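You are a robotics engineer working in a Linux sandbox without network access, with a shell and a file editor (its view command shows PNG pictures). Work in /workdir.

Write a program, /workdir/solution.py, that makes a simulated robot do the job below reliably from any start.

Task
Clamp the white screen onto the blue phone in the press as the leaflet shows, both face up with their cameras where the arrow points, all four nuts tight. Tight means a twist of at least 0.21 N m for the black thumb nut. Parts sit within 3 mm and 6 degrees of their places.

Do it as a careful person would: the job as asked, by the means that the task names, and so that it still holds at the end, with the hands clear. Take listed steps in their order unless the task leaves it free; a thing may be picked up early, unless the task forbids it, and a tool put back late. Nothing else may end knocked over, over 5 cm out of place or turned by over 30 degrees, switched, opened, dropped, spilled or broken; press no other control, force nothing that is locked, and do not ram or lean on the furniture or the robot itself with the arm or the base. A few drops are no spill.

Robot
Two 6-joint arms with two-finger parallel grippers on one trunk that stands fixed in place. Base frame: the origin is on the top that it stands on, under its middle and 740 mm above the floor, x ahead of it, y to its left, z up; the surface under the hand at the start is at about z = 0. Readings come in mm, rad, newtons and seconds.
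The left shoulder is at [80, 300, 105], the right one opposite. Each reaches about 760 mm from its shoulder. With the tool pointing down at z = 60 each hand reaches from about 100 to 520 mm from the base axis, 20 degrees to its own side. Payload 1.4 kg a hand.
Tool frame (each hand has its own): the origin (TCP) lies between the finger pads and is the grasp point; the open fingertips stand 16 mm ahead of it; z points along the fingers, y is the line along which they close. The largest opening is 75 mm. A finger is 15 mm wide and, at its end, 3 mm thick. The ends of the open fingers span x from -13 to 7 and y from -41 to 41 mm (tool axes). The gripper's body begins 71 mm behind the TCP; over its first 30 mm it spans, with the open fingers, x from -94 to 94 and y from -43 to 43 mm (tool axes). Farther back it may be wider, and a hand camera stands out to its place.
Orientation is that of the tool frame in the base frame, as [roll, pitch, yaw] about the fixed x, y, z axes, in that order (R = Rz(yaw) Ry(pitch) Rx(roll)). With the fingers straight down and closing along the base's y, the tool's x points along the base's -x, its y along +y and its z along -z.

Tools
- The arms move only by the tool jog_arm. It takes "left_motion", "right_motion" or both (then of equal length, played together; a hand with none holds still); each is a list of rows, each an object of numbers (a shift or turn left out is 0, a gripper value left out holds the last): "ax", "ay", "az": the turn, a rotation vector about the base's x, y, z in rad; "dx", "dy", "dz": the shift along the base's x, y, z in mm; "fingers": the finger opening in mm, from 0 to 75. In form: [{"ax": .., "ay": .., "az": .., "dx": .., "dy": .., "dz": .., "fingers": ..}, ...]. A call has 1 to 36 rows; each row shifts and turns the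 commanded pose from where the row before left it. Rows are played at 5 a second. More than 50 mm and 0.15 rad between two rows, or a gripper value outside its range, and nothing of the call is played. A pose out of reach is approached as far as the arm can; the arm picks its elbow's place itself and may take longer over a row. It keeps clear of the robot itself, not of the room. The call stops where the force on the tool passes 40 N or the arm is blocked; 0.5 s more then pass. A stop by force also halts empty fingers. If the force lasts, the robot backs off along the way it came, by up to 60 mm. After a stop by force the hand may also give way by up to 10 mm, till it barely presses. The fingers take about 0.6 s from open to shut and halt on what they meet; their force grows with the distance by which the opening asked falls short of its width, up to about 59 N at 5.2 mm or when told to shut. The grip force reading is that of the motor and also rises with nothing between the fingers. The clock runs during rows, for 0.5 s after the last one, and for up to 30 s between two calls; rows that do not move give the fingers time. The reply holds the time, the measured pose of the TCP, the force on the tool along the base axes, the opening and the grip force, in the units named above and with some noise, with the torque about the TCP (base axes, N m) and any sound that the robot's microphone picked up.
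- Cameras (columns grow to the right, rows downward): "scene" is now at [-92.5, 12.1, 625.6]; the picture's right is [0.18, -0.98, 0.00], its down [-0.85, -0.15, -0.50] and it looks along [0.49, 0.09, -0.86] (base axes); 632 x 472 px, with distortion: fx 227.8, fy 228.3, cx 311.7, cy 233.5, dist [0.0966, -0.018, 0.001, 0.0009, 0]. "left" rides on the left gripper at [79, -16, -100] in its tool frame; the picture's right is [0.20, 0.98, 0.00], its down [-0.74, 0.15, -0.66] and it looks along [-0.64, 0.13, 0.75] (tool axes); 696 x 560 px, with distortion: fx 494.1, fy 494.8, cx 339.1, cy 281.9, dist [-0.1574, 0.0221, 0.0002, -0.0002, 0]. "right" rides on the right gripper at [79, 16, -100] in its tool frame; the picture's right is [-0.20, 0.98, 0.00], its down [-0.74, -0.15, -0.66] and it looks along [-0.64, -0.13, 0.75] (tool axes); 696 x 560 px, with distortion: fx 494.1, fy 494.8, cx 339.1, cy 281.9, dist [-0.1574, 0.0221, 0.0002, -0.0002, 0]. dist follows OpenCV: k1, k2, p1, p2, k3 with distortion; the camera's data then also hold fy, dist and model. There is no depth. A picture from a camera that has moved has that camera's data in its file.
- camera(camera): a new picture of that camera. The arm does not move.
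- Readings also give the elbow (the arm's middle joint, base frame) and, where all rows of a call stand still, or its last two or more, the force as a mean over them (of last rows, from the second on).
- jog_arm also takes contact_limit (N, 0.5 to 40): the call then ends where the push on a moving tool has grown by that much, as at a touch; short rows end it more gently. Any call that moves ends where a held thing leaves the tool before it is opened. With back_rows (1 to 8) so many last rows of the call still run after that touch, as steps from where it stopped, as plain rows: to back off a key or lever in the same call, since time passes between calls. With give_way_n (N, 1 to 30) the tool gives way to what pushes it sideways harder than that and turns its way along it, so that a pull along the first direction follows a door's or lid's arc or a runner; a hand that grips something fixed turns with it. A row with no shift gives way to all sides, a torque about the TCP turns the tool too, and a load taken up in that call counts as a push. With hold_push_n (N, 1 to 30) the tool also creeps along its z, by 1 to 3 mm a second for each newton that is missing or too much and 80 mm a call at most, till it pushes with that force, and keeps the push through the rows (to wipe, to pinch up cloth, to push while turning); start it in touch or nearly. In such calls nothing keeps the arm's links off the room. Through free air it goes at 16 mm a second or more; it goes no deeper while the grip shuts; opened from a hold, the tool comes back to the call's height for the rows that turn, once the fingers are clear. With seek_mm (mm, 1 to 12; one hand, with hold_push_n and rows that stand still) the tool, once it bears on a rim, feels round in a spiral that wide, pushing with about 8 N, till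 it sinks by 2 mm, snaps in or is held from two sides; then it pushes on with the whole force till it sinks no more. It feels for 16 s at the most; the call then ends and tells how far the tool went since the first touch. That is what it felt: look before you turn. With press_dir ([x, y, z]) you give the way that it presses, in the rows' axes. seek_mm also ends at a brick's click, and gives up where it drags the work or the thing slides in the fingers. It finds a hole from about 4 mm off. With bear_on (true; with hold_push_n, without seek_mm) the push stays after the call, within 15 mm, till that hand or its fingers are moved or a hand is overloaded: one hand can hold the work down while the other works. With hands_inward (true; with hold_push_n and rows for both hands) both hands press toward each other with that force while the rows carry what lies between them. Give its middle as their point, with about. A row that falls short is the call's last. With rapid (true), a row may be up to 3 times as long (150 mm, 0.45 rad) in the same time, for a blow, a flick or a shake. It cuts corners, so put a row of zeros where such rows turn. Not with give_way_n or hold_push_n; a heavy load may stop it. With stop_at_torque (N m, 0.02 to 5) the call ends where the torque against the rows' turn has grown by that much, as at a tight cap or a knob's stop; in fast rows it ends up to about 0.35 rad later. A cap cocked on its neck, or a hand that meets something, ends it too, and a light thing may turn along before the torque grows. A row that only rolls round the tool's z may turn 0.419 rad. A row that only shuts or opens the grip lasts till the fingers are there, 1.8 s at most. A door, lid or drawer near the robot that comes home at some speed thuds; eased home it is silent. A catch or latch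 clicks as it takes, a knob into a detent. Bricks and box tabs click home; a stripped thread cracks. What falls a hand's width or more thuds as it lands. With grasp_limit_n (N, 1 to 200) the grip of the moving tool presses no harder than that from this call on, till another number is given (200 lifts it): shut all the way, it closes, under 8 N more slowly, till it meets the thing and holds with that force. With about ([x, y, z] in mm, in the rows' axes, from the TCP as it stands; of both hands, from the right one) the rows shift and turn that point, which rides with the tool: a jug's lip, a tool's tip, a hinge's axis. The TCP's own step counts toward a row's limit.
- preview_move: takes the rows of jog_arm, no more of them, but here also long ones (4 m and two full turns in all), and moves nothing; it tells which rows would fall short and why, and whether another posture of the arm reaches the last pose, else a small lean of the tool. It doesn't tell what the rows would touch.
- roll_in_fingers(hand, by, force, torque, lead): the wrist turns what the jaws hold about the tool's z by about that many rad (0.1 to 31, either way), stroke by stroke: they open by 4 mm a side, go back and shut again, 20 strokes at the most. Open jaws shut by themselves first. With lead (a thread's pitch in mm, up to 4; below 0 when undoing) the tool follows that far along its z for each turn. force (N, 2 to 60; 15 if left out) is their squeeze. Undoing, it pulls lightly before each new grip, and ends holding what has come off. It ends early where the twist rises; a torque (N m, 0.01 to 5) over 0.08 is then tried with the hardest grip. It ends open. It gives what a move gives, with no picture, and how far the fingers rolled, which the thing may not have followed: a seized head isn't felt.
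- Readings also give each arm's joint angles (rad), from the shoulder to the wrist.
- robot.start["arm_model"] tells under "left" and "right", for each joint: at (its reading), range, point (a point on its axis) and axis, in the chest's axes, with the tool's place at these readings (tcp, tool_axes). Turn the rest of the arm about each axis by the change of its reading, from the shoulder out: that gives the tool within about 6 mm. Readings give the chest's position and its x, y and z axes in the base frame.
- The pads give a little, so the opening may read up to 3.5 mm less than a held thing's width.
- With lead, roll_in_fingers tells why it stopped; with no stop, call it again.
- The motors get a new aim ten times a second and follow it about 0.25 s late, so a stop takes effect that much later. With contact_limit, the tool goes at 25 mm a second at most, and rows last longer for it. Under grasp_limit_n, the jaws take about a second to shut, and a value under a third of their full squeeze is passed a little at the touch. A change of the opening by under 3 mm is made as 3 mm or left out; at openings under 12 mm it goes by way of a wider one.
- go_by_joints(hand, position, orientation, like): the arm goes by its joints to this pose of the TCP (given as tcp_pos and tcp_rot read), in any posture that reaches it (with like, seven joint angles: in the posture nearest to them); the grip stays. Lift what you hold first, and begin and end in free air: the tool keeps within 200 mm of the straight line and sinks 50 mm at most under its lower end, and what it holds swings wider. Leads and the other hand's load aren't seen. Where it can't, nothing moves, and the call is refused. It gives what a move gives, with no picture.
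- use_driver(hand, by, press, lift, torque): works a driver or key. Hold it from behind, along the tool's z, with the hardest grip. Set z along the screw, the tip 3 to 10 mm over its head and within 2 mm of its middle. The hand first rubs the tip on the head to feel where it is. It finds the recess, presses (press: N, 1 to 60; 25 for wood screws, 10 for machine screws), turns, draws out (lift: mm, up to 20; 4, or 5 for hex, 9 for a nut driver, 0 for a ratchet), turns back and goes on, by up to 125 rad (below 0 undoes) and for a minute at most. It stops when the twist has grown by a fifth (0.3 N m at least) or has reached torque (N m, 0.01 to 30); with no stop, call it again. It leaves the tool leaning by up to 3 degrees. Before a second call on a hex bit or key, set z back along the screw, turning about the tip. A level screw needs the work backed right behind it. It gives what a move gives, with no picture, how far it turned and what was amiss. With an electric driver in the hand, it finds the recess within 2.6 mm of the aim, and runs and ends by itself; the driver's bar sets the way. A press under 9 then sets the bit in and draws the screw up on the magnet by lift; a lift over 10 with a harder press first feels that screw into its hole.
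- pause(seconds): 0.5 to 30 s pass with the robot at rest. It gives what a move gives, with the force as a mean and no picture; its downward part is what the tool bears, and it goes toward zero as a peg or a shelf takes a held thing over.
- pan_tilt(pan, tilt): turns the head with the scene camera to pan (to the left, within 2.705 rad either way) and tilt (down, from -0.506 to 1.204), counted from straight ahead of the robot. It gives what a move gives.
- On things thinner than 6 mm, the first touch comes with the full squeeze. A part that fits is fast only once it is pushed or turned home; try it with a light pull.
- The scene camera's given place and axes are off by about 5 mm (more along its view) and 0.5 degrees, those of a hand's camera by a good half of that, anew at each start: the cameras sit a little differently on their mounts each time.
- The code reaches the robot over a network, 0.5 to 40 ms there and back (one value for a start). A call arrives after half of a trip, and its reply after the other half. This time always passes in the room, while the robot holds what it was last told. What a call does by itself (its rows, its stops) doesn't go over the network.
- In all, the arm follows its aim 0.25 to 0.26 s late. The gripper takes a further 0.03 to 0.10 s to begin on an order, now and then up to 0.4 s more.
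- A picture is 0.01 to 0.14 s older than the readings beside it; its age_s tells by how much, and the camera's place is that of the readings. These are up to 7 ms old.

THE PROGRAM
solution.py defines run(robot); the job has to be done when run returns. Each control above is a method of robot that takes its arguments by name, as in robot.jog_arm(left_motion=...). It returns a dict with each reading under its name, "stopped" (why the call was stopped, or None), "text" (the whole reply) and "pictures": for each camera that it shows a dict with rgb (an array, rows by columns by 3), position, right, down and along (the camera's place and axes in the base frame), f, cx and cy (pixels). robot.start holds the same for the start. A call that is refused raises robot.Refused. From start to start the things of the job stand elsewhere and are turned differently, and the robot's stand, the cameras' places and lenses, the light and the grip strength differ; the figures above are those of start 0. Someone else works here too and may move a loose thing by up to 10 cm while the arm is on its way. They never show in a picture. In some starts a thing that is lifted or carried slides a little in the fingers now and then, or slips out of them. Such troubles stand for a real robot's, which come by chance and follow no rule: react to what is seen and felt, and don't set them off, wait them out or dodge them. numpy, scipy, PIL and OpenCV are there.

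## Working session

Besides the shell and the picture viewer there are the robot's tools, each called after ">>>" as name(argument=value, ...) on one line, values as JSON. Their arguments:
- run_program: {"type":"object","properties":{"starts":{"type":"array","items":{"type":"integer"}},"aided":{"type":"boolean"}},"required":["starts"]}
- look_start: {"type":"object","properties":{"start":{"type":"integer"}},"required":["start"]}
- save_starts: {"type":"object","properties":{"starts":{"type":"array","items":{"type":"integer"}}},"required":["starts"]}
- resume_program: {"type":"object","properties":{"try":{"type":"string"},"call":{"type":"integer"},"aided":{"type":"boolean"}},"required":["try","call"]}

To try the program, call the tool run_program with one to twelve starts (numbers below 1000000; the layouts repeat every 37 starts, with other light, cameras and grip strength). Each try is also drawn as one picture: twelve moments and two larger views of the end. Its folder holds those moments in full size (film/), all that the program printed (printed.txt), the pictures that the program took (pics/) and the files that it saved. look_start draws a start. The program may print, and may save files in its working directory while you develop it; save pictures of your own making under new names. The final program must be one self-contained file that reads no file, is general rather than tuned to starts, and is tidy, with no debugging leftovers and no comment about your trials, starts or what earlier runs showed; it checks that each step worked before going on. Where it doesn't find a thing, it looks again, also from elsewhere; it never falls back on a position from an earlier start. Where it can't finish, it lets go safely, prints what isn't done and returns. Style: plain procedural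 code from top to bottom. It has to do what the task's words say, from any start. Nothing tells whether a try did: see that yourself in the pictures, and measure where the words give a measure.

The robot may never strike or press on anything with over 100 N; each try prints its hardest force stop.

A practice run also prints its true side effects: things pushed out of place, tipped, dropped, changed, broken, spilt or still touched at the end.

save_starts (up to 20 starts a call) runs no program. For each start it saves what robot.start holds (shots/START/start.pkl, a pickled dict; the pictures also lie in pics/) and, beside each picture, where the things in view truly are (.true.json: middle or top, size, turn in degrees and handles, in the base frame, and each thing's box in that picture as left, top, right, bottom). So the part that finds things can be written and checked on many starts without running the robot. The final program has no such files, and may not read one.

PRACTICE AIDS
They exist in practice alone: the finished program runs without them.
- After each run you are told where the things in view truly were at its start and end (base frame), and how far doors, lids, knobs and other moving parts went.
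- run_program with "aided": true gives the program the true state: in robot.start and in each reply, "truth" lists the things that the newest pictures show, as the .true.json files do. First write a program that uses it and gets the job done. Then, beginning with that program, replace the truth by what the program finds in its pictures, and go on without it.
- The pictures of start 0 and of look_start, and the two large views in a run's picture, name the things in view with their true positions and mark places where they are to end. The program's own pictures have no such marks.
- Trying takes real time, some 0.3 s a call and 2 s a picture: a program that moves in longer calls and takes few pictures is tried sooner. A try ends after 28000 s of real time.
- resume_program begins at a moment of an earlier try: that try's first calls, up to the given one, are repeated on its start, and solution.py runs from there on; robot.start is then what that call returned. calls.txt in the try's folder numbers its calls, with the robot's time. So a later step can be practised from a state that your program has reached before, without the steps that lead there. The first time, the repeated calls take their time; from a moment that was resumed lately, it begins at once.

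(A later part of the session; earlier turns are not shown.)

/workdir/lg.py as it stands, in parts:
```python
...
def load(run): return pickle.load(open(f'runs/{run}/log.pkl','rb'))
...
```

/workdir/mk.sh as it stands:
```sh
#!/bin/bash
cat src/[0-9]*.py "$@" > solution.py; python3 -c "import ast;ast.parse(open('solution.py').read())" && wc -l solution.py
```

>>> run_program(starts=[136,137,138,139,140,141,142,143,144,145,146,147])

```text
start 136: the program ran to its end; ended at 1189 s after 765 calls; force stops 0; side effects: none; picture: runs/048_start136/film.png
truly, at the start (base frame, mm): corner stop middle [196.0, -101.0, 7.0], turned -47.0 degrees; corner stop middle [389.0, 268.0, 7.0], turned -66.0 degrees; corner stop middle [80.0, 169.0, 7.0], turned -177.0 degrees; corner stop middle [216.0, 72.0, 7.0], turned 85.0 degrees; blue phone body middle [306.0, 143.0, 4.0], turned -78.0 degrees; white screen middle [426.0, 7.0, 11.0], turned -101.0 degrees; yellow foam pad middle [392.0, 403.0, 5.0], turned -156.0 degrees; red press plate middle [447.0, -337.0, 17.0], turned -90.0 degrees; rubber spring middle [399.0, -171.0, 6.0], turned -139.0 degrees; rubber spring middle [124.0, -223.0, 6.0], turned 27.0 degrees; rubber spring middle [233.0, -542.0, 6.0], turned -52.0 degrees; black thumb nut middle [397.0, -485.0, 7.0], turned -62.0 degrees; black thumb nut middle [419.0, -114.0, 7.0], turned 108.0 degrees; black thumb nut middle [230.0, -253.0, 7.0], turned 66.0 degrees; black thumb nut middle [180.0, -473.0, 7.0], turned -74.0 degrees; leaflet middle [621.0, -78.0, 133.0], turned -91.0 degrees
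truly, at the end (base frame, mm): corner stop middle [295.0, -141.0, 22.0], turned -180.0 degrees; corner stop middle [294.0, -14.0, 22.0], turned 89.0 degrees; red press plate middle [325.0, -78.0, 51.0], turned -90.0 degrees; rubber spring middle [361.0, -176.0, 46.0], turned -19.0 degrees; rubber spring middle [359.0, 20.0, 46.0], turned -157.0 degrees; black thumb nut middle [360.0, 20.0, 59.0], turned -85.0 degrees; black thumb nut middle [290.0, 20.0, 59.0], turned 63.0 degrees; black thumb nut middle [360.0, -176.0, 59.0], turned 27.0 degrees; black thumb nut middle [290.0, -176.0, 59.0], turned 104.0 degrees; leaflet middle [621.0, -78.0, 133.0], turned -91.0 degrees
Done: the screen is clamped on the phone and all four nuts are tight.

start 137: the program ran to its end; ended at 990 s after 634 calls; force stops 0; side effects: none; picture: runs/048_start137/film.png
truly, at the start (base frame, mm): corner stop middle [230.0, -52.0, 7.0], turned 93.0 degrees; corner stop middle [302.0, 111.0, 7.0], turned -44.0 degrees; corner stop middle [209.0, -142.0, 7.0], turned -178.0 degrees; corner stop middle [231.0, 7.0, 7.0], turned -87.0 degrees; blue phone body middle [452.0, 29.0, 15.0], turned -96.0 degrees; white screen middle [471.0, -117.0, 12.0], turned -90.0 degrees; yellow foam pad middle [437.0, 192.0, 5.0], turned 142.0 degrees; red press plate middle [455.0, -446.0, 17.0], turned -90.0 degrees; rubber spring middle [362.0, -397.0, 6.0], turned -47.0 degrees; rubber spring middle [289.0, -634.0, 6.0], turned -38.0 degrees; rubber spring middle [225.0, -290.0, 6.0], turned 140.0 degrees; black thumb nut middle [154.0, -466.0, 7.0], turned 71.0 degrees; black thumb nut middle [182.0, -225.0, 7.0], turned -133.0 degrees; black thumb nut middle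 [169.0, -328.0, 7.0], turned -143.0 degrees; black thumb nut middle [121.0, -580.0, 7.0], turned 10.0 degrees; leaflet middle [619.0, -177.0, 133.0], turned -90.0 degrees
truly, at the end (base frame, mm): corner stop middle [294.0, -114.0, 22.0], turned 87.0 degrees; corner stop middle [356.0, -114.0, 22.0], turned 0.0 degrees; corner stop middle [295.0, -242.0, 22.0], turned 178.0 degrees; corner stop middle [356.0, -242.0, 22.0], turned -90.0 degrees; white screen middle [325.0, -178.0, 24.0], turned -89.0 degrees; yellow foam pad middle [325.0, -177.0, 30.0], turned 90.0 degrees; red press plate middle [325.0, -178.0, 51.0], turned -90.0 degrees; rubber spring middle [360.0, -80.0, 46.0], turned 97.0 degrees; rubber spring middle [360.0, -276.0, 46.0], turned 23.0 degrees; rubber spring middle [290.0, -276.0, 46.0], turned 158.0 degrees; rubber spring middle [290.0, -80.0, 46.0], turned -23.0 degrees; black thumb nut middle [290.0, -275.0, 59.0], turned 53.0 degrees; black thumb nut middle [360.0, -276.0, 59.0], turned 73.0 degrees; black thumb nut middle [360.0, -80.0, 59.0], turned 171.0 degrees; black thumb nut middle [290.0, -80.0, 59.0], turned -12.0 degrees; leaflet middle [619.0, -177.0, 133.0], turned -90.0 degrees
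Done: the screen is clamped on the phone and all four nuts are tight.

start 138: the program ran to its end; ended at 1561 s after 1119 calls; force stops 0; side effects: none; picture: runs/048_start138/film.png
truly, at the start (base frame, mm): corner stop middle [331.0, 219.0, 7.0], turned 146.0 degrees; corner stop middle [241.0, 58.0, 7.0], turned -167.0 degrees; corner stop middle [85.0, 52.0, 7.0], turned -94.0 degrees; corner stop middle [218.0, 195.0, 7.0], turned 148.0 degrees; blue phone body middle [444.0, 129.0, 15.0], turned -93.0 degrees; white screen middle [429.0, -37.0, 12.0], turned -100.0 degrees; yellow foam pad middle [281.0, 366.0, 5.0], turned -76.0 degrees; red press plate middle [561.0, -406.0, 17.0], turned 18.0 degrees; rubber spring middle [427.0, -200.0, 6.0], turned -63.0 degrees; rubber spring middle [379.0, -259.0, 6.0], turned 10.0 degrees; black thumb nut middle [342.0, -343.0, 7.0], turned 1.0 degrees; black thumb nut middle [221.0, -12.0, 7.0], turned -32.0 degrees; black thumb nut middle [309.0, -285.0, 7.0], turned 154.0 degrees; black thumb nut middle [225.0, -133.0, 7.0], turned 156.0 degrees; leaflet middle [604.0, 29.0, 133.0], turned -92.0 degrees
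truly, at the end (base frame, mm): corner stop middle [294.0, -13.0, 22.0], turned 90.0 degrees; corner stop middle [294.0, -141.0, 22.0], turned -178.0 degrees; red press plate middle [325.0, -78.0, 51.0], turned 90.0 degrees; rubber spring middle [360.0, -176.0, 46.0], turned -18.0 degrees; rubber spring middle [360.0, 20.0, 46.0], turned 163.0 degrees; black thumb nut middle [360.0, -175.0, 59.0], turned -162.0 degrees; black thumb nut middle [290.0, -176.0, 59.0], turned -44.0 degrees; black thumb nut middle [360.0, 21.0, 59.0], turned -124.0 degrees; black thumb nut middle [290.0, 21.0, 59.0], turned 89.0 degrees; leaflet middle [604.0, 29.0, 133.0], turned -92.0 degrees
Done: the screen is clamped on the phone and all four nuts are tight.

start 139: the program ran to its end; ended at 1256 s after 862 calls; force stops 0; side effects: none; picture: runs/048_start139/film.png
truly, at the start (base frame, mm): corner stop middle [205.0, -10.0, 7.0], turned 10.0 degrees; corner stop middle [298.0, 227.0, 7.0], turned -94.0 degrees; corner stop middle [234.0, -126.0, 7.0], turned -138.0 degrees; corner stop middle [188.0, 208.0, 7.0], turned 143.0 degrees; blue phone body middle [364.0, 148.0, 4.0], turned -86.0 degrees; white screen middle [443.0, -5.0, 12.0], turned -75.0 degrees; yellow foam pad middle [283.0, 365.0, 5.0], turned 15.0 degrees; red press plate middle [431.0, -446.0, 17.0], turned 67.0 degrees; rubber spring middle [395.0, -220.0, 6.0], turned 17.0 degrees; rubber spring middle [252.0, -202.0, 6.0], turned -12.0 degrees; rubber spring middle [458.0, -232.0, 6.0], turned 60.0 degrees; rubber spring middle [421.0, -102.0, 6.0], turned 60.0 degrees; black thumb nut middle [295.0, -323.0, 7.0], turned 119.0 degrees; black thumb nut middle [149.0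, -164.0, 7.0], turned 139.0 degrees; leaflet middle [619.0, -77.0, 133.0], turned -90.0 degrees
truly, at the end (base frame, mm): corner stop middle [294.0, -14.0, 22.0], turned 87.0 degrees; corner stop middle [294.0, -142.0, 22.0], turned -180.0 degrees; red press plate middle [324.0, -78.0, 52.0], turned 90.0 degrees; rubber spring middle [360.0, -176.0, 46.0], turned -10.0 degrees; rubber spring middle [360.0, 20.0, 46.0], turned 109.0 degrees; black thumb nut middle [360.0, 21.0, 59.0], turned 103.0 degrees; black thumb nut middle [360.0, -175.0, 59.0], turned 82.0 degrees; black thumb nut middle [290.0, -175.0, 59.0], turned 118.0 degrees; black thumb nut middle [290.0, 21.0, 59.0], turned 107.0 degrees; leaflet middle [619.0, -77.0, 133.0], turned -90.0 degrees
Done: the screen is clamped on the phone and all four nuts are tight.

start 140: the program ran to its end; ended at 1139 s after 735 calls; force stops 0; side effects: none; picture: runs/048_start140/film.png
truly, at the start (base frame, mm): corner stop middle [327.0, 207.0, 7.0], turned 9.0 degrees; corner stop middle [188.0, 52.0, 7.0], turned -62.0 degrees; corner stop middle [213.0, 221.0, 7.0], turned 173.0 degrees; blue phone body middle [289.0, 309.0, 4.0], turned -103.0 degrees; white screen middle [418.0, 131.0, 12.0], turned -90.0 degrees; yellow foam pad middle [178.0, 485.0, 5.0], turned -75.0 degrees; red press plate middle [233.0, -222.0, 17.0], turned -55.0 degrees; rubber spring middle [397.0, -30.0, 6.0], turned -108.0 degrees; rubber spring middle [125.0, 96.0, 6.0], turned 164.0 degrees; rubber spring middle [218.0, -64.0, 6.0], turned 146.0 degrees; black thumb nut middle [382.0, -126.0, 7.0], turned -136.0 degrees; black thumb nut middle [460.0, -239.0, 7.0], turned -151.0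 degrees; black thumb nut middle [127.0, -17.0, 7.0], turned 22.0 degrees; leaflet middle [568.0, 71.0, 133.0], turned -89.0 degrees
truly, at the end (base frame, mm): corner stop middle [244.0, 137.0, 22.0], turned 91.0 degrees; red press plate middle [275.0, 73.0, 51.0], turned -90.0 degrees; rubber spring middle [310.0, 170.0, 46.0], turned -159.0 degrees; black thumb nut middle [240.0, -26.0, 59.0], turned 65.0 degrees; black thumb nut middle [310.0, -26.0, 59.0], turned -10.0 degrees; black thumb nut middle [240.0, 170.0, 59.0], turned -20.0 degrees; black thumb nut middle [310.0, 170.0, 59.0], turned 49.0 degrees; leaflet middle [568.0, 71.0, 133.0], turned -89.0 degrees
Done: the screen is clamped on the phone and all four nuts are tight.

start 141: the program ran to its end; ended at 1172 s after 749 calls; force stops 0; side effects: none; picture: runs/048_start141/film.png
truly, at the start (base frame, mm): corner stop middle [223.0, 326.0, 7.0], turned -17.0 degrees; corner stop middle [179.0, 164.0, 7.0], turned -65.0 degrees; corner stop middle [236.0, 222.0, 7.0], turned 50.0 degrees; blue phone body middle [347.0, 247.0, 4.0], turned -103.0 degrees; white screen middle [444.0, 22.0, 9.0], turned -85.0 degrees; yellow foam pad middle [378.0, 406.0, 5.0], turned 115.0 degrees; red press plate middle [514.0, -364.0, 17.0], turned -146.0 degrees; rubber spring middle [105.0, -118.0, 6.0], turned -106.0 degrees; rubber spring middle [150.0, -49.0, 6.0], turned 52.0 degrees; rubber spring middle [190.0, -253.0, 6.0], turned -75.0 degrees; rubber spring middle [249.0, -59.0, 6.0], turned 128.0 degrees; black thumb nut middle [232.0, 87.0, 7.0], turned 136.0 degrees; black thumb nut middle [250.0, -247.0, 7.0], turned -89.0 degrees; black thumb nut middle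 [120.0, -163.0, 7.0], turned -175.0 degrees; leaflet middle [605.0, -2.0, 133.0], turned -86.0 degrees
truly, at the end (base frame, mm): corner stop middle [294.0, -42.0, 22.0], turned -179.0 degrees; corner stop middle [294.0, 87.0, 22.0], turned 89.0 degrees; red press plate middle [325.0, 22.0, 51.0], turned -90.0 degrees; rubber spring middle [359.0, 120.0, 46.0], turned -98.0 degrees; rubber spring middle [360.0, -75.0, 46.0], turned 41.0 degrees; black thumb nut middle [290.0, 120.0, 59.0], turned -53.0 degrees; black thumb nut middle [360.0, -76.0, 59.0], turned 161.0 degrees; black thumb nut middle [360.0, 120.0, 59.0], turned -172.0 degrees; black thumb nut middle [290.0, -76.0, 59.0], turned 2.0 degrees; leaflet middle [605.0, -2.0, 133.0], turned -86.0 degrees
Done: the screen is clamped on the phone and all four nuts are tight.

start 142: the program ran to its end; ended at 1108 s after 755 calls; force stops 0; side effects: none; picture: runs/048_start142/film.png
truly, at the start (base frame, mm): corner stop middle [410.0, 65.0, 7.0], turned 7.0 degrees; corner stop middle [137.0, 178.0, 7.0], turned -120.0 degrees; corner stop middle [195.0, 181.0, 7.0], turned -137.0 degrees; blue phone body middle [442.0, 344.0, 15.0], turned -92.0 degrees; white screen middle [450.0, 201.0, 12.0], turned -91.0 degrees; yellow foam pad middle [132.0, 441.0, 5.0], turned -48.0 degrees; red press plate middle [434.0, -114.0, 17.0], turned 89.0 degrees; rubber spring middle [200.0, -21.0, 6.0], turned -3.0 degrees; rubber spring middle [184.0, -200.0, 6.0], turned -25.0 degrees; rubber spring middle [255.0, 147.0, 6.0], turned -24.0 degrees; rubber spring middle [264.0, -39.0, 6.0], turned 147.0 degrees; black thumb nut middle [328.0, -56.0, 7.0], turned 171.0 degrees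; black thumb nut middle [113.0, 114.0, 7.0], turned -16.0 degrees; black thumb nut middle [282.0, -185.0, 7.0], turned 108.0 degrees; black thumb nut middle [440.0, -303.0, 7.0], turned -2.0 degrees; leaflet middle [615.0, 138.0, 133.0], turned -92.0 degrees
truly, at the end (base frame, mm): corner stop middle [294.0, 59.0, 22.0], turned -180.0 degrees; corner stop middle [294.0, 187.0, 22.0], turned 92.0 degrees; red press plate middle [324.0, 123.0, 51.0], turned 90.0 degrees; rubber spring middle [360.0, 221.0, 46.0], turned 150.0 degrees; black thumb nut middle [360.0, 220.0, 59.0], turned -154.0 degrees; black thumb nut middle [290.0, 220.0, 59.0], turned -67.0 degrees; black thumb nut middle [290.0, 24.0, 59.0], turned -48.0 degrees; black thumb nut middle [360.0, 24.0, 59.0], turned -29.0 degrees; leaflet middle [615.0, 138.0, 133.0], turned -92.0 degrees
Done: the screen is clamped on the phone and all four nuts are tight.

start 143: the program ran to its end; ended at 1083 s after 714 calls; force stops 1, the hardest at 40 N; side effects: none; picture: runs/048_start143/film.png
truly, at the start (base frame, mm): corner stop middle [145.0, -115.0, 7.0], turned -54.0 degrees; corner stop middle [338.0, 133.0, 7.0], turned -77.0 degrees; corner stop middle [217.0, 102.0, 7.0], turned -84.0 degrees; corner stop middle [250.0, 288.0, 7.0], turned 96.0 degrees; blue phone body middle [437.0, 127.0, 15.0], turned -87.0 degrees; white screen middle [450.0, -17.0, 12.0], turned -90.0 degrees; yellow foam pad middle [482.0, 280.0, 5.0], turned -78.0 degrees; red press plate middle [526.0, -446.0, 17.0], turned 92.0 degrees; rubber spring middle [398.0, -110.0, 6.0], turned -152.0 degrees; rubber spring middle [210.0, -200.0, 6.0], turned -26.0 degrees; rubber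 spring middle [411.0, -203.0, 6.0], turned -128.0 degrees; rubber spring middle [366.0, -207.0, 6.0], turned -58.0 degrees; black thumb nut middle [155.0, -48.0, 7.0], turned 11.0 degrees; black thumb nut middle [250.0, -76.0, 7.0], turned -161.0 degrees; black thumb nut middle [323.0, -411.0, 7.0], turned 114.0 degrees; black thumb nut middle [221.0, -143.0, 7.0], turned 43.0 degrees
truly, at the end (base frame, mm): corner stop middle [355.0, -142.0, 22.0], turned -90.0 degrees; corner stop middle [294.0, -142.0, 22.0], turned -179.0 degrees; corner stop middle [356.0, -14.0, 22.0], turned 0.0 degrees; corner stop middle [294.0, -13.0, 22.0], turned 89.0 degrees; blue phone body middle [325.0, -78.0, 19.0], turned -90.0 degrees; white screen middle [325.0, -77.0, 24.0], turned -91.0 degrees; yellow foam pad middle [326.0, -77.0, 30.0], turned -90.0 degrees; red press plate middle [325.0, -78.0, 52.0], turned 90.0 degrees; rubber spring middle [359.0, -176.0, 46.0], turned -38.0 degrees; rubber spring middle [290.0, 20.0, 46.0], turned 29.0 degrees; rubber spring middle [360.0, 20.0, 46.0], turned -68.0 degrees; rubber spring middle [290.0, -176.0, 46.0], turned 112.0 degrees; black thumb nut middle [360.0, -175.0, 59.0], turned -144.0 degrees; black thumb nut middle [360.0, 21.0, 59.0], turned 153.0 degrees; black thumb nut middle [290.0, 21.0, 59.0], turned -172.0 degrees; black thumb nut middle [290.0, -175.0, 59.0], turned -143.0 degrees
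Done: the screen is clamped on the phone and all four nuts are tight.

start 144: the program ran to its end; ended at 1311 s after 857 calls; force stops 0; side effects: none; picture: runs/048_start144/film.png
truly, at the start (base frame, mm): corner stop middle [239.0, 233.0, 7.0], turned 104.0 degrees; corner stop middle [497.0, 524.0, 7.0], turned -56.0 degrees; corner stop middle [223.0, 331.0, 7.0], turned -30.0 degrees; corner stop middle [283.0, 320.0, 7.0], turned -27.0 degrees; blue phone body middle [393.0, 386.0, 10.0], turned -122.0 degrees; white screen middle [432.0, 194.0, 12.0], turned -90.0 degrees; yellow foam pad middle [172.0, 456.0, 5.0], turned 146.0 degrees; red press plate middle [425.0, -147.0, 17.0], turned -90.0 degrees; rubber spring middle [637.0, -112.0, 6.0], turned -133.0 degrees; rubber spring middle [208.0, 33.0, 6.0], turned -78.0 degrees; rubber spring middle [341.0, -373.0, 6.0], turned -91.0 degrees; rubber spring middle [156.0, -123.0, 6.0], turned 141.0 degrees; black thumb nut middle [437.0, 92.0, 7.0], turned 97.0 degrees; black thumb nut middle [408.0, 0.0, 7.0], turned 1.0 degrees; black thumb nut middle [228.0, -178.0, 7.0], turned 0.0 degrees; black thumb nut middle [324.0, -248.0, 7.0], turned -171.0 degrees
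truly, at the end (base frame, mm): corner stop middle [295.0, 187.0, 22.0], turned 92.0 degrees; corner stop middle [294.0, 59.0, 22.0], turned 180.0 degrees; red press plate middle [325.0, 123.0, 52.0], turned -90.0 degrees; rubber spring middle [360.0, 221.0, 46.0], turned -173.0 degrees; black thumb nut middle [290.0, 220.0, 59.0], turned 52.0 degrees; black thumb nut middle [360.0, 220.0, 59.0], turned -73.0 degrees; black thumb nut middle [290.0, 24.0, 59.0], turned -64.0 degrees; black thumb nut middle [360.0, 24.0, 59.0], turned 68.0 degrees; leaflet middle [608.0, 138.0, 133.0], turned -94.0 degrees
Done: the screen is clamped on the phone and all four nuts are tight.

start 145: the program ran to its end; ended at 1131 s after 799 calls; force stops 0; side effects: none; picture: runs/048_start145/film.png
truly, at the start (base frame, mm): corner stop middle [182.0, 123.0, 7.0], turned 122.0 degrees; corner stop middle [433.0, 473.0, 7.0], turned 65.0 degrees; corner stop middle [473.0, 102.0, 7.0], turned -35.0 degrees; corner stop middle [239.0, 233.0, 7.0], turned -101.0 degrees; blue phone body middle [415.0, 358.0, 15.0], turned -82.0 degrees; white screen middle [419.0, 210.0, 9.0], turned -92.0 degrees; yellow foam pad middle [415.0, 564.0, 5.0], turned -8.0 degrees; red press plate middle [426.0, -173.0, 17.0], turned 105.0 degrees; rubber spring middle [258.0, -187.0, 6.0], turned 130.0 degrees; rubber spring middle [230.0, -301.0, 6.0], turned -43.0 degrees; rubber spring middle [318.0, -243.0, 6.0], turned -145.0 degrees; rubber spring middle [421.0, -333.0, 6.0], turned 81.0 degrees; black thumb nut middle [174.0, -225.0, 7.0], turned -114.0 degrees; black thumb nut middle [247.0, 0.0, 7.0], turned -46.0 degrees; black thumb nut middle [257.0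, -130.0, 7.0], turned -28.0 degrees; black thumb nut middle [84.0, -42.0, 7.0], turned 128.0 degrees
truly, at the end (base frame, mm): corner stop middle [294.0, 187.0, 22.0], turned 90.0 degrees; corner stop middle [294.0, 58.0, 22.0], turned 179.0 degrees; red press plate middle [325.0, 122.0, 51.0], turned 90.0 degrees; rubber spring middle [360.0, 221.0, 46.0], turned 112.0 degrees; black thumb nut middle [290.0, 24.0, 59.0], turned 147.0 degrees; black thumb nut middle [290.0, 220.0, 59.0], turned 16.0 degrees; black thumb nut middle [360.0, 25.0, 59.0], turned -123.0 degrees; black thumb nut middle [360.0, 220.0, 59.0], turned 147.0 degrees; leaflet middle [618.0, 164.0, 133.0], turned -91.0 degrees
Done: the screen is clamped on the phone and all four nuts are tight.

start 146: the program ran to its end; ended at 1025 s after 694 calls; force stops 0; side effects: none; picture: runs/048_start146/film.png
truly, at the start (base frame, mm): corner stop middle [163.0, -60.0, 7.0], turned 26.0 degrees; corner stop middle [241.0, -82.0, 7.0], turned -119.0 degrees; corner stop middle [270.0, 88.0, 7.0], turned -30.0 degrees; corner stop middle [304.0, 188.0, 7.0], turned 4.0 degrees; blue phone body middle [398.0, 158.0, 11.0], turned -89.0 degrees; white screen middle [435.0, -63.0, 11.0], turned -101.0 degrees; yellow foam pad middle [260.0, 317.0, 5.0], turned -165.0 degrees; red press plate middle [310.0, -498.0, 17.0], turned -156.0 degrees; rubber spring middle [184.0, -108.0, 6.0], turned -105.0 degrees; rubber spring middle [427.0, -309.0, 6.0], turned 161.0 degrees; rubber spring middle [400.0, -182.0, 6.0], turned -146.0 degrees; rubber spring middle [466.0, -345.0, 6.0], turned -93.0 degrees; black thumb nut middle [245.0, -280.0, 7.0], turned -133.0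 degrees; black thumb nut middle [458.0, -188.0, 7.0], turned 106.0 degrees; black thumb nut middle [128.0, -245.0, 7.0], turned 111.0 degrees; black thumb nut middle [360.0, -234.0, 7.0], turned 128.0 degrees
truly, at the end (base frame, mm): corner stop middle [295.0, -13.0, 22.0], turned 90.0 degrees; corner stop middle [295.0, -142.0, 22.0], turned 177.0 degrees; corner stop middle [356.0, -142.0, 22.0], turned -90.0 degrees; corner stop middle [356.0, -13.0, 22.0], turned 1.0 degrees; blue phone body middle [326.0, -78.0, 19.0], turned -90.0 degrees; white screen middle [325.0, -78.0, 24.0], turned -90.0 degrees; yellow foam pad middle [325.0, -76.0, 30.0], turned 90.0 degrees; red press plate middle [325.0, -78.0, 51.0], turned -90.0 degrees; rubber spring middle [360.0, -176.0, 46.0], turned -33.0 degrees; rubber spring middle [290.0, 21.0, 46.0], turned -67.0 degrees; rubber spring middle [290.0, -176.0, 46.0], turned 157.0 degrees; black thumb nut middle [290.0, -176.0, 59.0], turned 69.0 degrees; black thumb nut middle [360.0, 20.0, 59.0], turned 152.0 degrees; black thumb nut middle [290.0, 20.0, 59.0], turned -88.0 degrees; black thumb nut middle [360.0, -176.0, 59.0], turned 30.0 degrees; leaflet middle [608.0, -11.0, 133.0], turned -93.0 degrees
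Done: the screen is clamped on the phone and all four nuts are tight.

start 147: the program ran to its end; ended at 1214 s after 736 calls; force stops 0; side effects: none; picture: runs/048_start147/film.png
truly, at the start (base frame, mm): corner stop middle [425.0, -92.0, 7.0], turned 52.0 degrees; corner stop middle [137.0, 94.0, 7.0], turned -156.0 degrees; corner stop middle [473.0, 384.0, 7.0], turned 154.0 degrees; blue phone body middle [365.0, 238.0, 4.0], turned -75.0 degrees; white screen middle [459.0, 99.0, 12.0], turned -90.0 degrees; yellow foam pad middle [299.0, 454.0, 5.0], turned 20.0 degrees; red press plate middle [445.0, -338.0, 17.0], turned -82.0 degrees; rubber spring middle [155.0, -40.0, 6.0], turned -83.0 degrees; rubber spring middle [440.0, -17.0, 6.0], turned -157.0 degrees; rubber spring middle [169.0, -329.0, 6.0], turned -124.0 degrees; rubber spring middle [157.0, -153.0, 6.0], turned -5.0 degrees; black thumb nut middle [381.0, -171.0, 7.0], turned 149.0 degrees; black thumb nut middle [219.0, -67.0, 7.0], turned 174.0 degrees; black thumb nut middle [203.0, 34.0, 7.0], turned 142.0 degrees; black thumb nut middle [308.0, -414.0, 7.0], turned 103.0 degrees; leaflet middle [621.0, 24.0, 133.0], turned -89.0 degrees
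truly, at the end (base frame, mm): corner stop middle [295.0, -42.0, 22.0], turned -180.0 degrees; corner stop middle [294.0, 87.0, 22.0], turned 90.0 degrees; red press plate middle [325.0, 22.0, 51.0], turned -90.0 degrees; rubber spring middle [360.0, 121.0, 46.0], turned 157.0 degrees; rubber spring middle [359.0, -75.0, 46.0], turned 6.0 degrees; black thumb nut middle [360.0, -76.0, 59.0], turned -171.0 degrees; black thumb nut middle [360.0, 120.0, 59.0], turned 22.0 degrees; black thumb nut middle [290.0, 120.0, 59.0], turned 115.0 degrees; black thumb nut middle [290.0, -76.0, 59.0], turned -40.0 degrees; leaflet middle [621.0, 24.0, 133.0], turned -89.0 degrees
Done: the screen is clamped on the phone and all four nuts are tight.
```

```bash
cd /workdir && ls runs/048_start138 && ls runs/048_start138/pics | head -3 && ls runs/048_start138/pics | wc -l && sed -n '1,3p;700,703p' runs/048_start138/calls.txt | cut -c1-260; for s in $(seq 136 147); do echo "$s: left the tool $(grep -c 'left the tool' runs/048_start$s/calls.txt), thud $(grep -ci 'thud' runs/048_start$s/calls.txt)"; done
```

```text
calls.txt
film
film.png
pics
printed.txt
solution.py
000_left.json
000_left.png
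000_right.json
400
1 1.4 s jog_arm
2 1.4 s camera
3 2.8 s jog_arm
700 1077.5 s jog_arm
701 1078.6 s jog_arm
702 1079.5 s jog_arm
703 1081.3 s jog_arm
136: left the tool 0, thud 0
137: left the tool 0, thud 0
138: left the tool 0, thud 0
139: left the tool 0, thud 0
140: left the tool 0, thud 0
141: left the tool 0, thud 0
142: left the tool 0, thud 0
143: left the tool 0, thud 0
144: left the tool 0, thud 0
145: left the tool 0, thud 0
146: left the tool 0, thud 0
147: left the tool 0, thud 0
```

```bash
cd /workdir && cat runs/048_start138/pics/$(ls runs/048_start138/pics | grep json | sed -n 40p) | cut -c1-600; ls runs/048_start138/pics | sed -n '78,82p'; ls runs/048_start138/film | head -20; cat dev/dbg.py | head -80
```

```text
{"position": [233.9, -38.3, 188.3], "right": [-0.7115, 0.7018, 0.0354], "down": [0.5371, 0.5106, 0.6714], "along": [0.4531, 0.4967, -0.7403], "f": 494.1, "cx": 339.1, "cy": 281.9, "fy": 494.8, "dist": [-0.1574, 0.0221, 0.0002, -0.0002, 0], "model": "radial", "age_s": 0.039}
1023_right.png
1036_right.json
1036_right.png
103_left.json
103_left.png
00_0s.png
01_40s.png
02_113s.png
03_163s.png
04_259s.png
05_363s.png
06_559s.png
07_768s.png
08_949s.png
09_1110s.png
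10_1366s.png
11_1561s.png

# ======== dev only
import pickle,time,traceback,os
np.set_printoptions(precision=1,suppress=True,linewidth=200)
D=dict(calls=0,pics=0,t0=time.time(),truth={})
NAME={'corner stop':'stop','blue phone body':'phone','white screen':'screen','yellow foam pad':'pad','red press plate':'plate','rubber spring':'spring','black thumb nut':'nut'}
class Spy:
    def __init__(s,r): s.r=r; s.start=r.start; s.Refused=r.Refused
    def __getattr__(s,n):
        f=getattr(s.r,n)
        def g(**k):
            r=f(**k); D['calls']+=1; D['clock']=r.get('clock')
            if n=='camera': D['pics']+=1; D['pic']=r['pictures'][k['camera']]
            if r.get('truth'): D['truth']=r['truth']
            if r.get('stopped') or 'out of reach' in r['text']: say('  STOP',n,r.get('stopped'),[l for l in r['text'].split('\n') if 'reach' in l][:1])
            for l in r['text'].split('\n'):
                if any(w in l.lower() for w in ('sound','heard','thud','click','crack')): say('  SOUND',l[:150])
            return r
        return g
def say(*a):
    with open('log.txt','a') as f: print('[%d p%d]'%(D['calls'],D['pics']),*a,file=f)
def tell(*a): say(*a); print(*a)
def plain(): return {k:v for k,v in S.items() if k not in('robot','lens','vantage')}|{'reply':{k:v for k,v in S['reply'].items() if k!='pictures'}}
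def keep(name,full=False):
    d=plain()
    if full: d.update(lens={h:{k:v for k,v in l.items() if k not in('img','slopes')} for h,l in S['lens'].items()},vantage=S['vantage'])
    d['D']={k:D[k] for k in('calls','pics')}
    os.makedirs('st',exist_ok=True); pickle.dump(d,open('st/%s.pkl'%name,'wb'))
def hook(name,after=None,before=None):
    f=globals()[name]
    def g(*a,**k):
        if before: before(*a,**k)
        r=f(*a,**k)
        if after: after(r,*a,**k)
        return r
    globals()[name]=g
def _look(v,hand,*a):
    d=plain(); d['view']={k:x for k,x in v.items() if k not in('img','free')}; d['jpg']=cv2.imencode('.png',D['pic']['rgb'])[1]; d['free']=np.packbits(v['free'])
    os.makedirs('st',exist_ok=True); pickle.dump(d,open('st/p%d.pkl'%D['pics'],'wb'))
hook('look',_look)
def ps(T): return '(%.1f %.1f %.1f y%.1f t%.1f)'%(*T[:3,3],np.degrees(yaw_of(T)),np.degrees(tilt_of(T)))
hook('learn_from_press',lambda r,v,*a: say('press',v['hand'],'none' if r is None else '%.2f %d %s'%(r['match'],r['length'],ps(press_pose()))))
hook('spot_parts',lambda r,v: say('spot',' '.join('%s%.2f@%d,%d'%(f['kind'],f['match'],*f['T'][:2,3]) for f in r)))
hook('travel',lambda r,*a,**k: r or say('TRAVEL FAILED',a[0],ps(a[1])))
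hook('park',lambda r,*a,**k: r or say('PARK FAILED',a[0]))

def rel(T): return ps(inv(press_pose())@T)
def force(h): return np.array(S['reply'][h+'_wrist_force'])
hook('refit',lambda r,v,p,*a,**k: say(' refit',p['kind'],'%.2f %d'%(r['match'],r['length']),'d',None if r['T'] is None else step_of(inv(p['T'])@r['T'])*[1,1,1,57.3,57.3,57.3]))
hook('plan_for',lambda p,k: say('PLAN',k,None if p is None else '%s slot %s cost %.1f seat %s gap %d at %s'%(p['hand'],p.get('slot',p['tool'].__name__),p['cost'],p['seat'].round(2).tolist(),p['gap'],ps(p['part']['T']))))
hook('take',lambda r,p: say('TAKE',r,'gap',gap_of(p['hand']),'grip',S['reply'][p['hand']+'_grip_force']))
hook('approach',lambda r,p: r is None and say('APPROACH FAILED'))
hook('put',lambda r,p: say('PUT',r))
def _mv(r,h,poses,*a,**k):
    if len(poses) and k.get('step',45)<10: say('  mv',len(poses),'miss',way_between(poses[-1],tool_of(h))*[1,1,1,57.3,57.3,57.3],'F',force(h))
hook('move',_mv)
hook('settle',lambda r,h,T,*a,**k: say('  settle',r,way_between(T,tool_of(h))*[1,1,1,57.3,57.3,57.3],'F',force(h)))

hook('check_place',lambda r,h,p,*a: say('SITS',p['placed'],p['kind']))
hook('lay_down',lambda r,*a: r and say('LAID'))
hook('get_rid_of_load',lambda r,*a: say('RID',r))
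hook('get_ready',lambda r: (keep('ready',True),say('READY',r,lacking(KINDS))))
hook('do_kind',lambda r,k: (keep(k,True),say('KIND',k,r,'%d'%(time.time()-D['t0']))))
hook('swing',lambda r,st,to,f,**k: f or say('  turn %.2f'%angle_of(st),'%.2f'%twist_on(st['hand']),way_between(round_nut(st['nut'],st['grip'],[to])[0],tool_of(st['hand']))*[1,1,1,57.3,57.3,57.3],force(st['hand']),gap_of(st['hand'])))
hook('best_stance',lambda r,n: say('STANCE',n['slot'],r and '%s %.1f %.1f'%(r['hand'],r['lean'],r['begin']-r['end'])))
hook('turn_nut',lambda r,n,*a: say('NUT',n['slot'],np.round(a,2),'turned %.1f twist %.2f z %.1f'%(n['turned'],n['twist'],n['T'][2,3])))
hook('do_job',lambda r: tell('real %d'%(time.time()-D['t0']),' '.join('%.2f'%p.get('twist',0) for p in S['parts'] if p['kind']=='nut')))
_run=run
def run(robot): _run(Spy(robot))
def restore(robot,run,name):
    import glob
    d=pickle.load(open(glob.glob('/workdir/runs/%s*/st/%s.pkl'%(run,name))[0],'rb')); D.update(d.pop('D',{})); S.clear(); S.update(d); S['robot']=Spy(robot)
```

```bash
cd /workdir && cat > chk.py <<'E'
import sys,json,glob,os,numpy as np,cv2
run=sys.argv[1]
P={136:(325,-78),137:(325,-178),138:(325,-78),139:(325,-78),140:(275,73),141:(325,22),142:(325,123),143:(325,-78),144:(325,123),145:(325,122),146:(325,-78),147:(325,22)}
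tiles=[]
for s,c in P.items():
    fs=sorted((f for f in glob.glob(f'runs/{run}_start{s}/pics/*.json') if 'scene' not in f),key=lambda f:int(os.path.basename(f).split('_')[0]))
    groups=[];prev=False
    for f in fs:
        j=json.load(open(f)); t=np.array(j['position'])+128*np.array(j['along'])-5*np.array(j['down'])
        near=np.linalg.norm(t[:2]-c)<40 and t[2]<115
        if near and not prev: groups.append([])
        if near: groups[-1].append(f)
        prev=near
    groups=[g for g in groups if len(g)>=3]
    print(s,len(fs),[(os.path.basename(g[-1])[:-5],len(g)) for g in groups])
    for g in groups[:2]:
        im=cv2.resize(cv2.imread(g[-1][:-4]+'png'),(320,257),interpolation=cv2.INTER_AREA)
        cv2.putText(im,str(s),(4,18),0,0.6,(0,255,255),2); tiles.append(im)
cv2.imwrite('v/chk.png',np.vstack([np.hstack(tiles[i:i+6]) for i in range(0,24,6)]))
E
python3 chk.py 048
```

```text
136 169 [('226_left', 3), ('263_right', 3), ('288_left', 3), ('309_right', 3)]
137 147 [('167_right', 3), ('207_right', 3), ('232_left', 3), ('254_right', 3)]
138 199 [('199_left', 3), ('237_right', 3), ('278_left', 3)]
139 184 [('212_left', 3), ('239_left', 3), ('269_left', 3), ('313_right', 6)]
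140 154 [('197_left', 3), ('225_left', 3), ('247_left', 3), ('270_right', 3)]
141 153 [('171_left', 3), ('203_right', 3), ('227_left', 3), ('288_right', 6)]
142 157 [('183_left', 3), ('209_left', 3), ('241_left', 3), ('275_right', 4)]
143 162 [('200_left', 3), ('222_left', 3), ('244_left', 3), ('272_right', 3)]
144 191 [('232_left', 3), ('256_left', 3), ('283_left', 3)]
145 180 [('206_left', 3), ('249_left', 3), ('278_left', 3)]
146 153 [('182_left', 3), ('206_right', 3), ('230_left', 3), ('252_right', 3)]
147 170 [('214_left', 3), ('235_left', 3), ('256_left', 3), ('283_right', 3)]
```

View /workdir/v/chk.png

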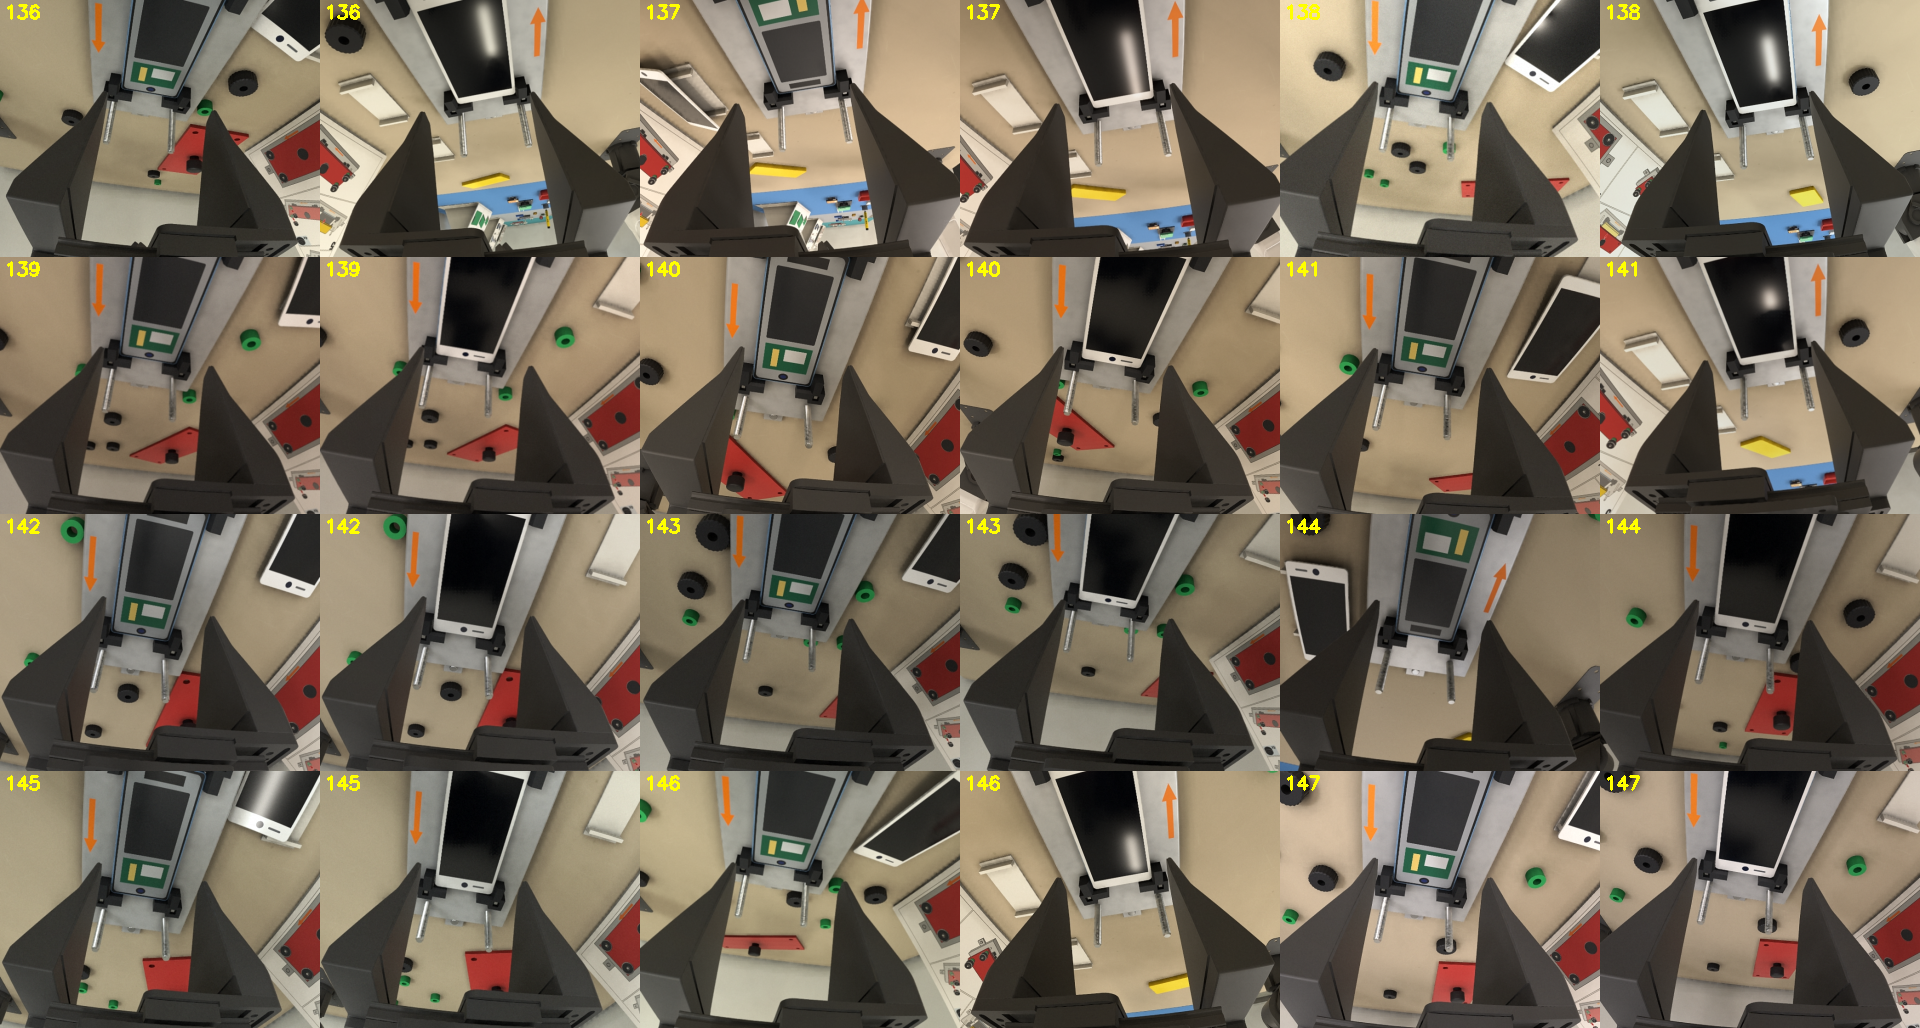

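```bash
cd /workdir && cat > tl.py <<'E'
import sys,json,glob,os,numpy as np
d=sys.argv[1]; a,b=int(sys.argv[2]),int(sys.argv[3])
fs=sorted((f for f in glob.glob(f'runs/{d}/pics/*.json') if 'scene' not in f),key=lambda f:int(os.path.basename(f).split('_')[0]))
out=[]
for f in fs:
    n=int(os.path.basename(f).split('_')[0])
    if a<=n<=b:
        j=json.load(open(f)); t=np.array(j['position'])+128*np.array(j['along'])-5*np.array(j['down'])
        out.append('%d%s(%d,%d,%d)'%(n,os.path.basename(f).split('_')[1][0],*t))
print(' '.join(out))
E
python3 tl.py 048_start138 278 1200
```

```text
278l(321,-75,102) 282r(555,-401,73) 285r(556,-407,54) 290r(551,-405,59) 292r(322,-79,118) 295r(324,-77,118) 297r(323,-75,116) 311r(328,-73,97) 313r(379,-256,65) 315r(378,-259,32) 321r(379,-259,50) 323r(288,-172,100) 325r(289,-171,95) 329r(289,-171,81) 331r(289,-172,75) 335r(293,-173,101) 337r(426,-200,62) 339r(426,-199,34) 345r(427,-199,48) 347r(362,-175,97) 349r(360,-175,95) 352r(361,-174,83) 354r(362,-174,78) 358r(362,-174,92) 362r(247,-399,64) 364r(251,-402,33) 370r(250,-403,52) 372r(287,23,105) 374r(286,21,99) 378r(288,21,86) 380r(288,21,81) 385r(288,19,98) 387r(275,-454,65) 389r(280,-451,35) 394r(280,-450,53) 396r(357,22,104) 398r(358,21,100) 402r(357,21,86) 404r(357,21,83) 408r(355,20,85) 411r(218,-7,70) 413r(217,-9,39) 418r(219,-9,51) 420r(293,-171,99) 422r(291,-173,94) 428r(291,-173,101) 430r(340,-344,64) 432r(343,-343,33) 439r(342,-343,50) 441r(359,-171,100) 443r(358,-171,96) 456r(359,-172,102) 458r(224,-134,67) 461r(222,-130,37) 466r(222,-131,54) 468r(291,23,104) 470r(288,23,100) 483r(288,22,109) 485r(308,-273,66) 488r(308,-276,36) 493r(309,-277,51) 495r(356,20,103) 497r(357,22,99) 503r(355,21,109) 506r(358,-173,93) 530r(358,-173,71) 534r(288,24,94) 559r(287,24,75) 563r(289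,-172,94) 588r(289,-173,70) 594l(356,15,94) 622l(355,16,73) 627r(358,-175,88) 640r(288,23,90) 652r(288,-172,88) 665r(355,21,89) 678r(359,-175,86) 692r(286,23,89) 700r(289,-173,85) 711r(357,19,89) 721r(358,-173,86) 734r(288,23,90) 748r(289,-172,85) 762r(357,22,91) 777r(358,-173,85) 791r(288,22,88) 801r(289,-172,86) 812r(356,21,92) 822r(358,-174,86) 837r(286,24,88) 846r(289,-174,85) 854r(356,21,89) 862r(357,-173,86) 874r(288,23,90) 885r(288,-172,84) 894r(356,22,89) 903r(358,-174,87) 915r(287,23,88) 924r(289,-173,85) 934r(357,22,91) 943r(359,-172,87) 955r(286,23,90) 964r(288,-172,84) 972r(356,20,88) 980r(359,-172,86) 992r(286,23,87) 1002r(291,-173,84) 1013r(355,21,90) 1023r(359,-173,85) 1036r(289,22,90) 1046r(289,-172,85) 1055r(356,20,90) 1064r(357,-172,88) 1077r(288,23,88) 1087r(289,-172,85) 1095r(358,19,90) 1104r(358,-175,86) 1118r(289,22,88) 1128r(289,-174,84) 1136r(356,20,89) 1145r(359,-173,87) 1154r(288,22,88) 1165r(290,-172,84) 1173r(356,20,88)
```

View /workdir/runs/048_start138/film.png

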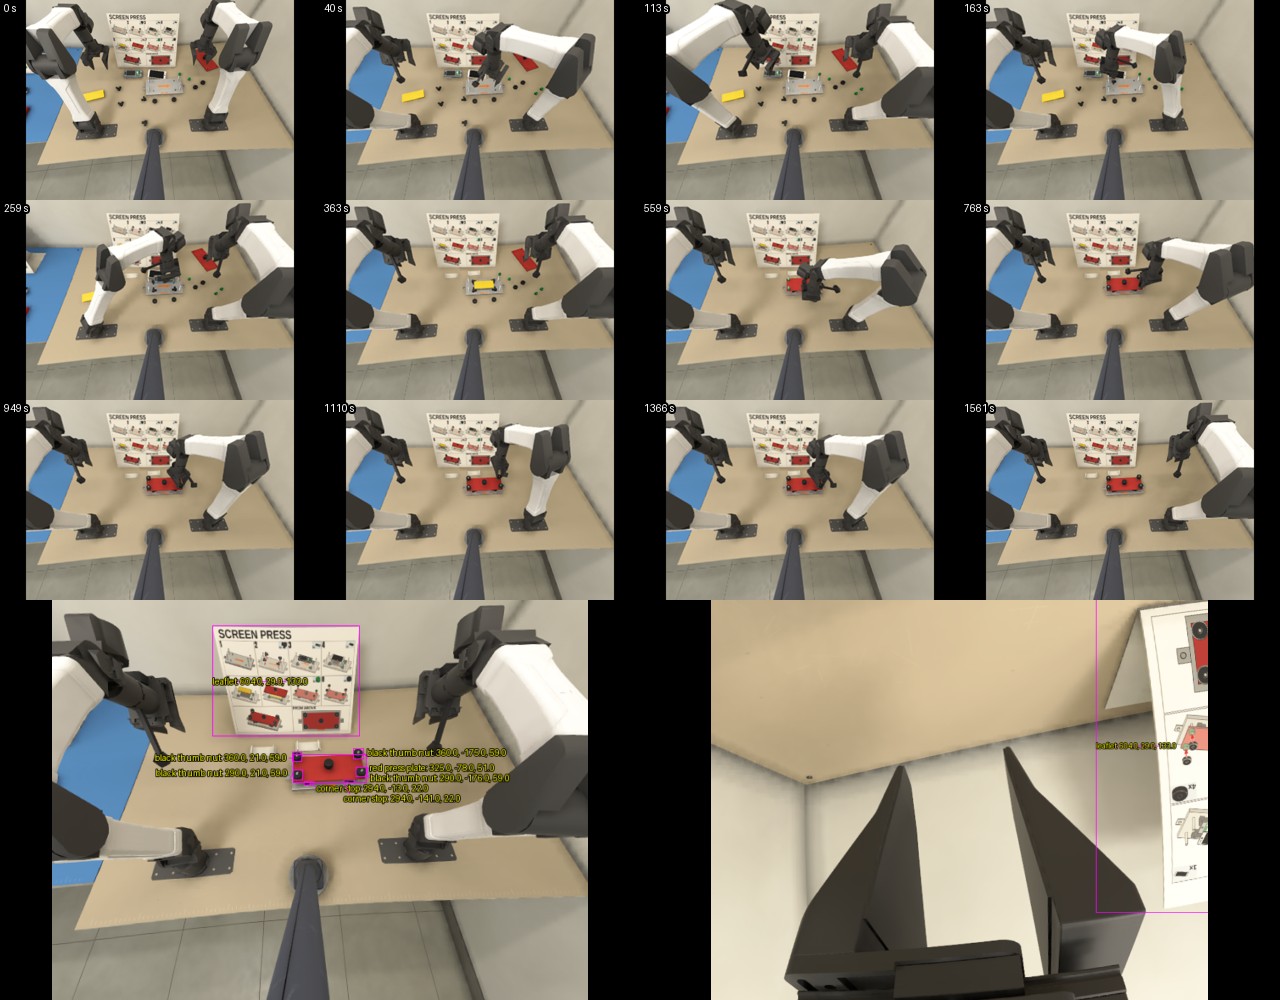

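```bash
cd /workdir && cp solution.py final_048.py && ./mk.sh dev/dbg.py
```

```text
2394 solution.py
```

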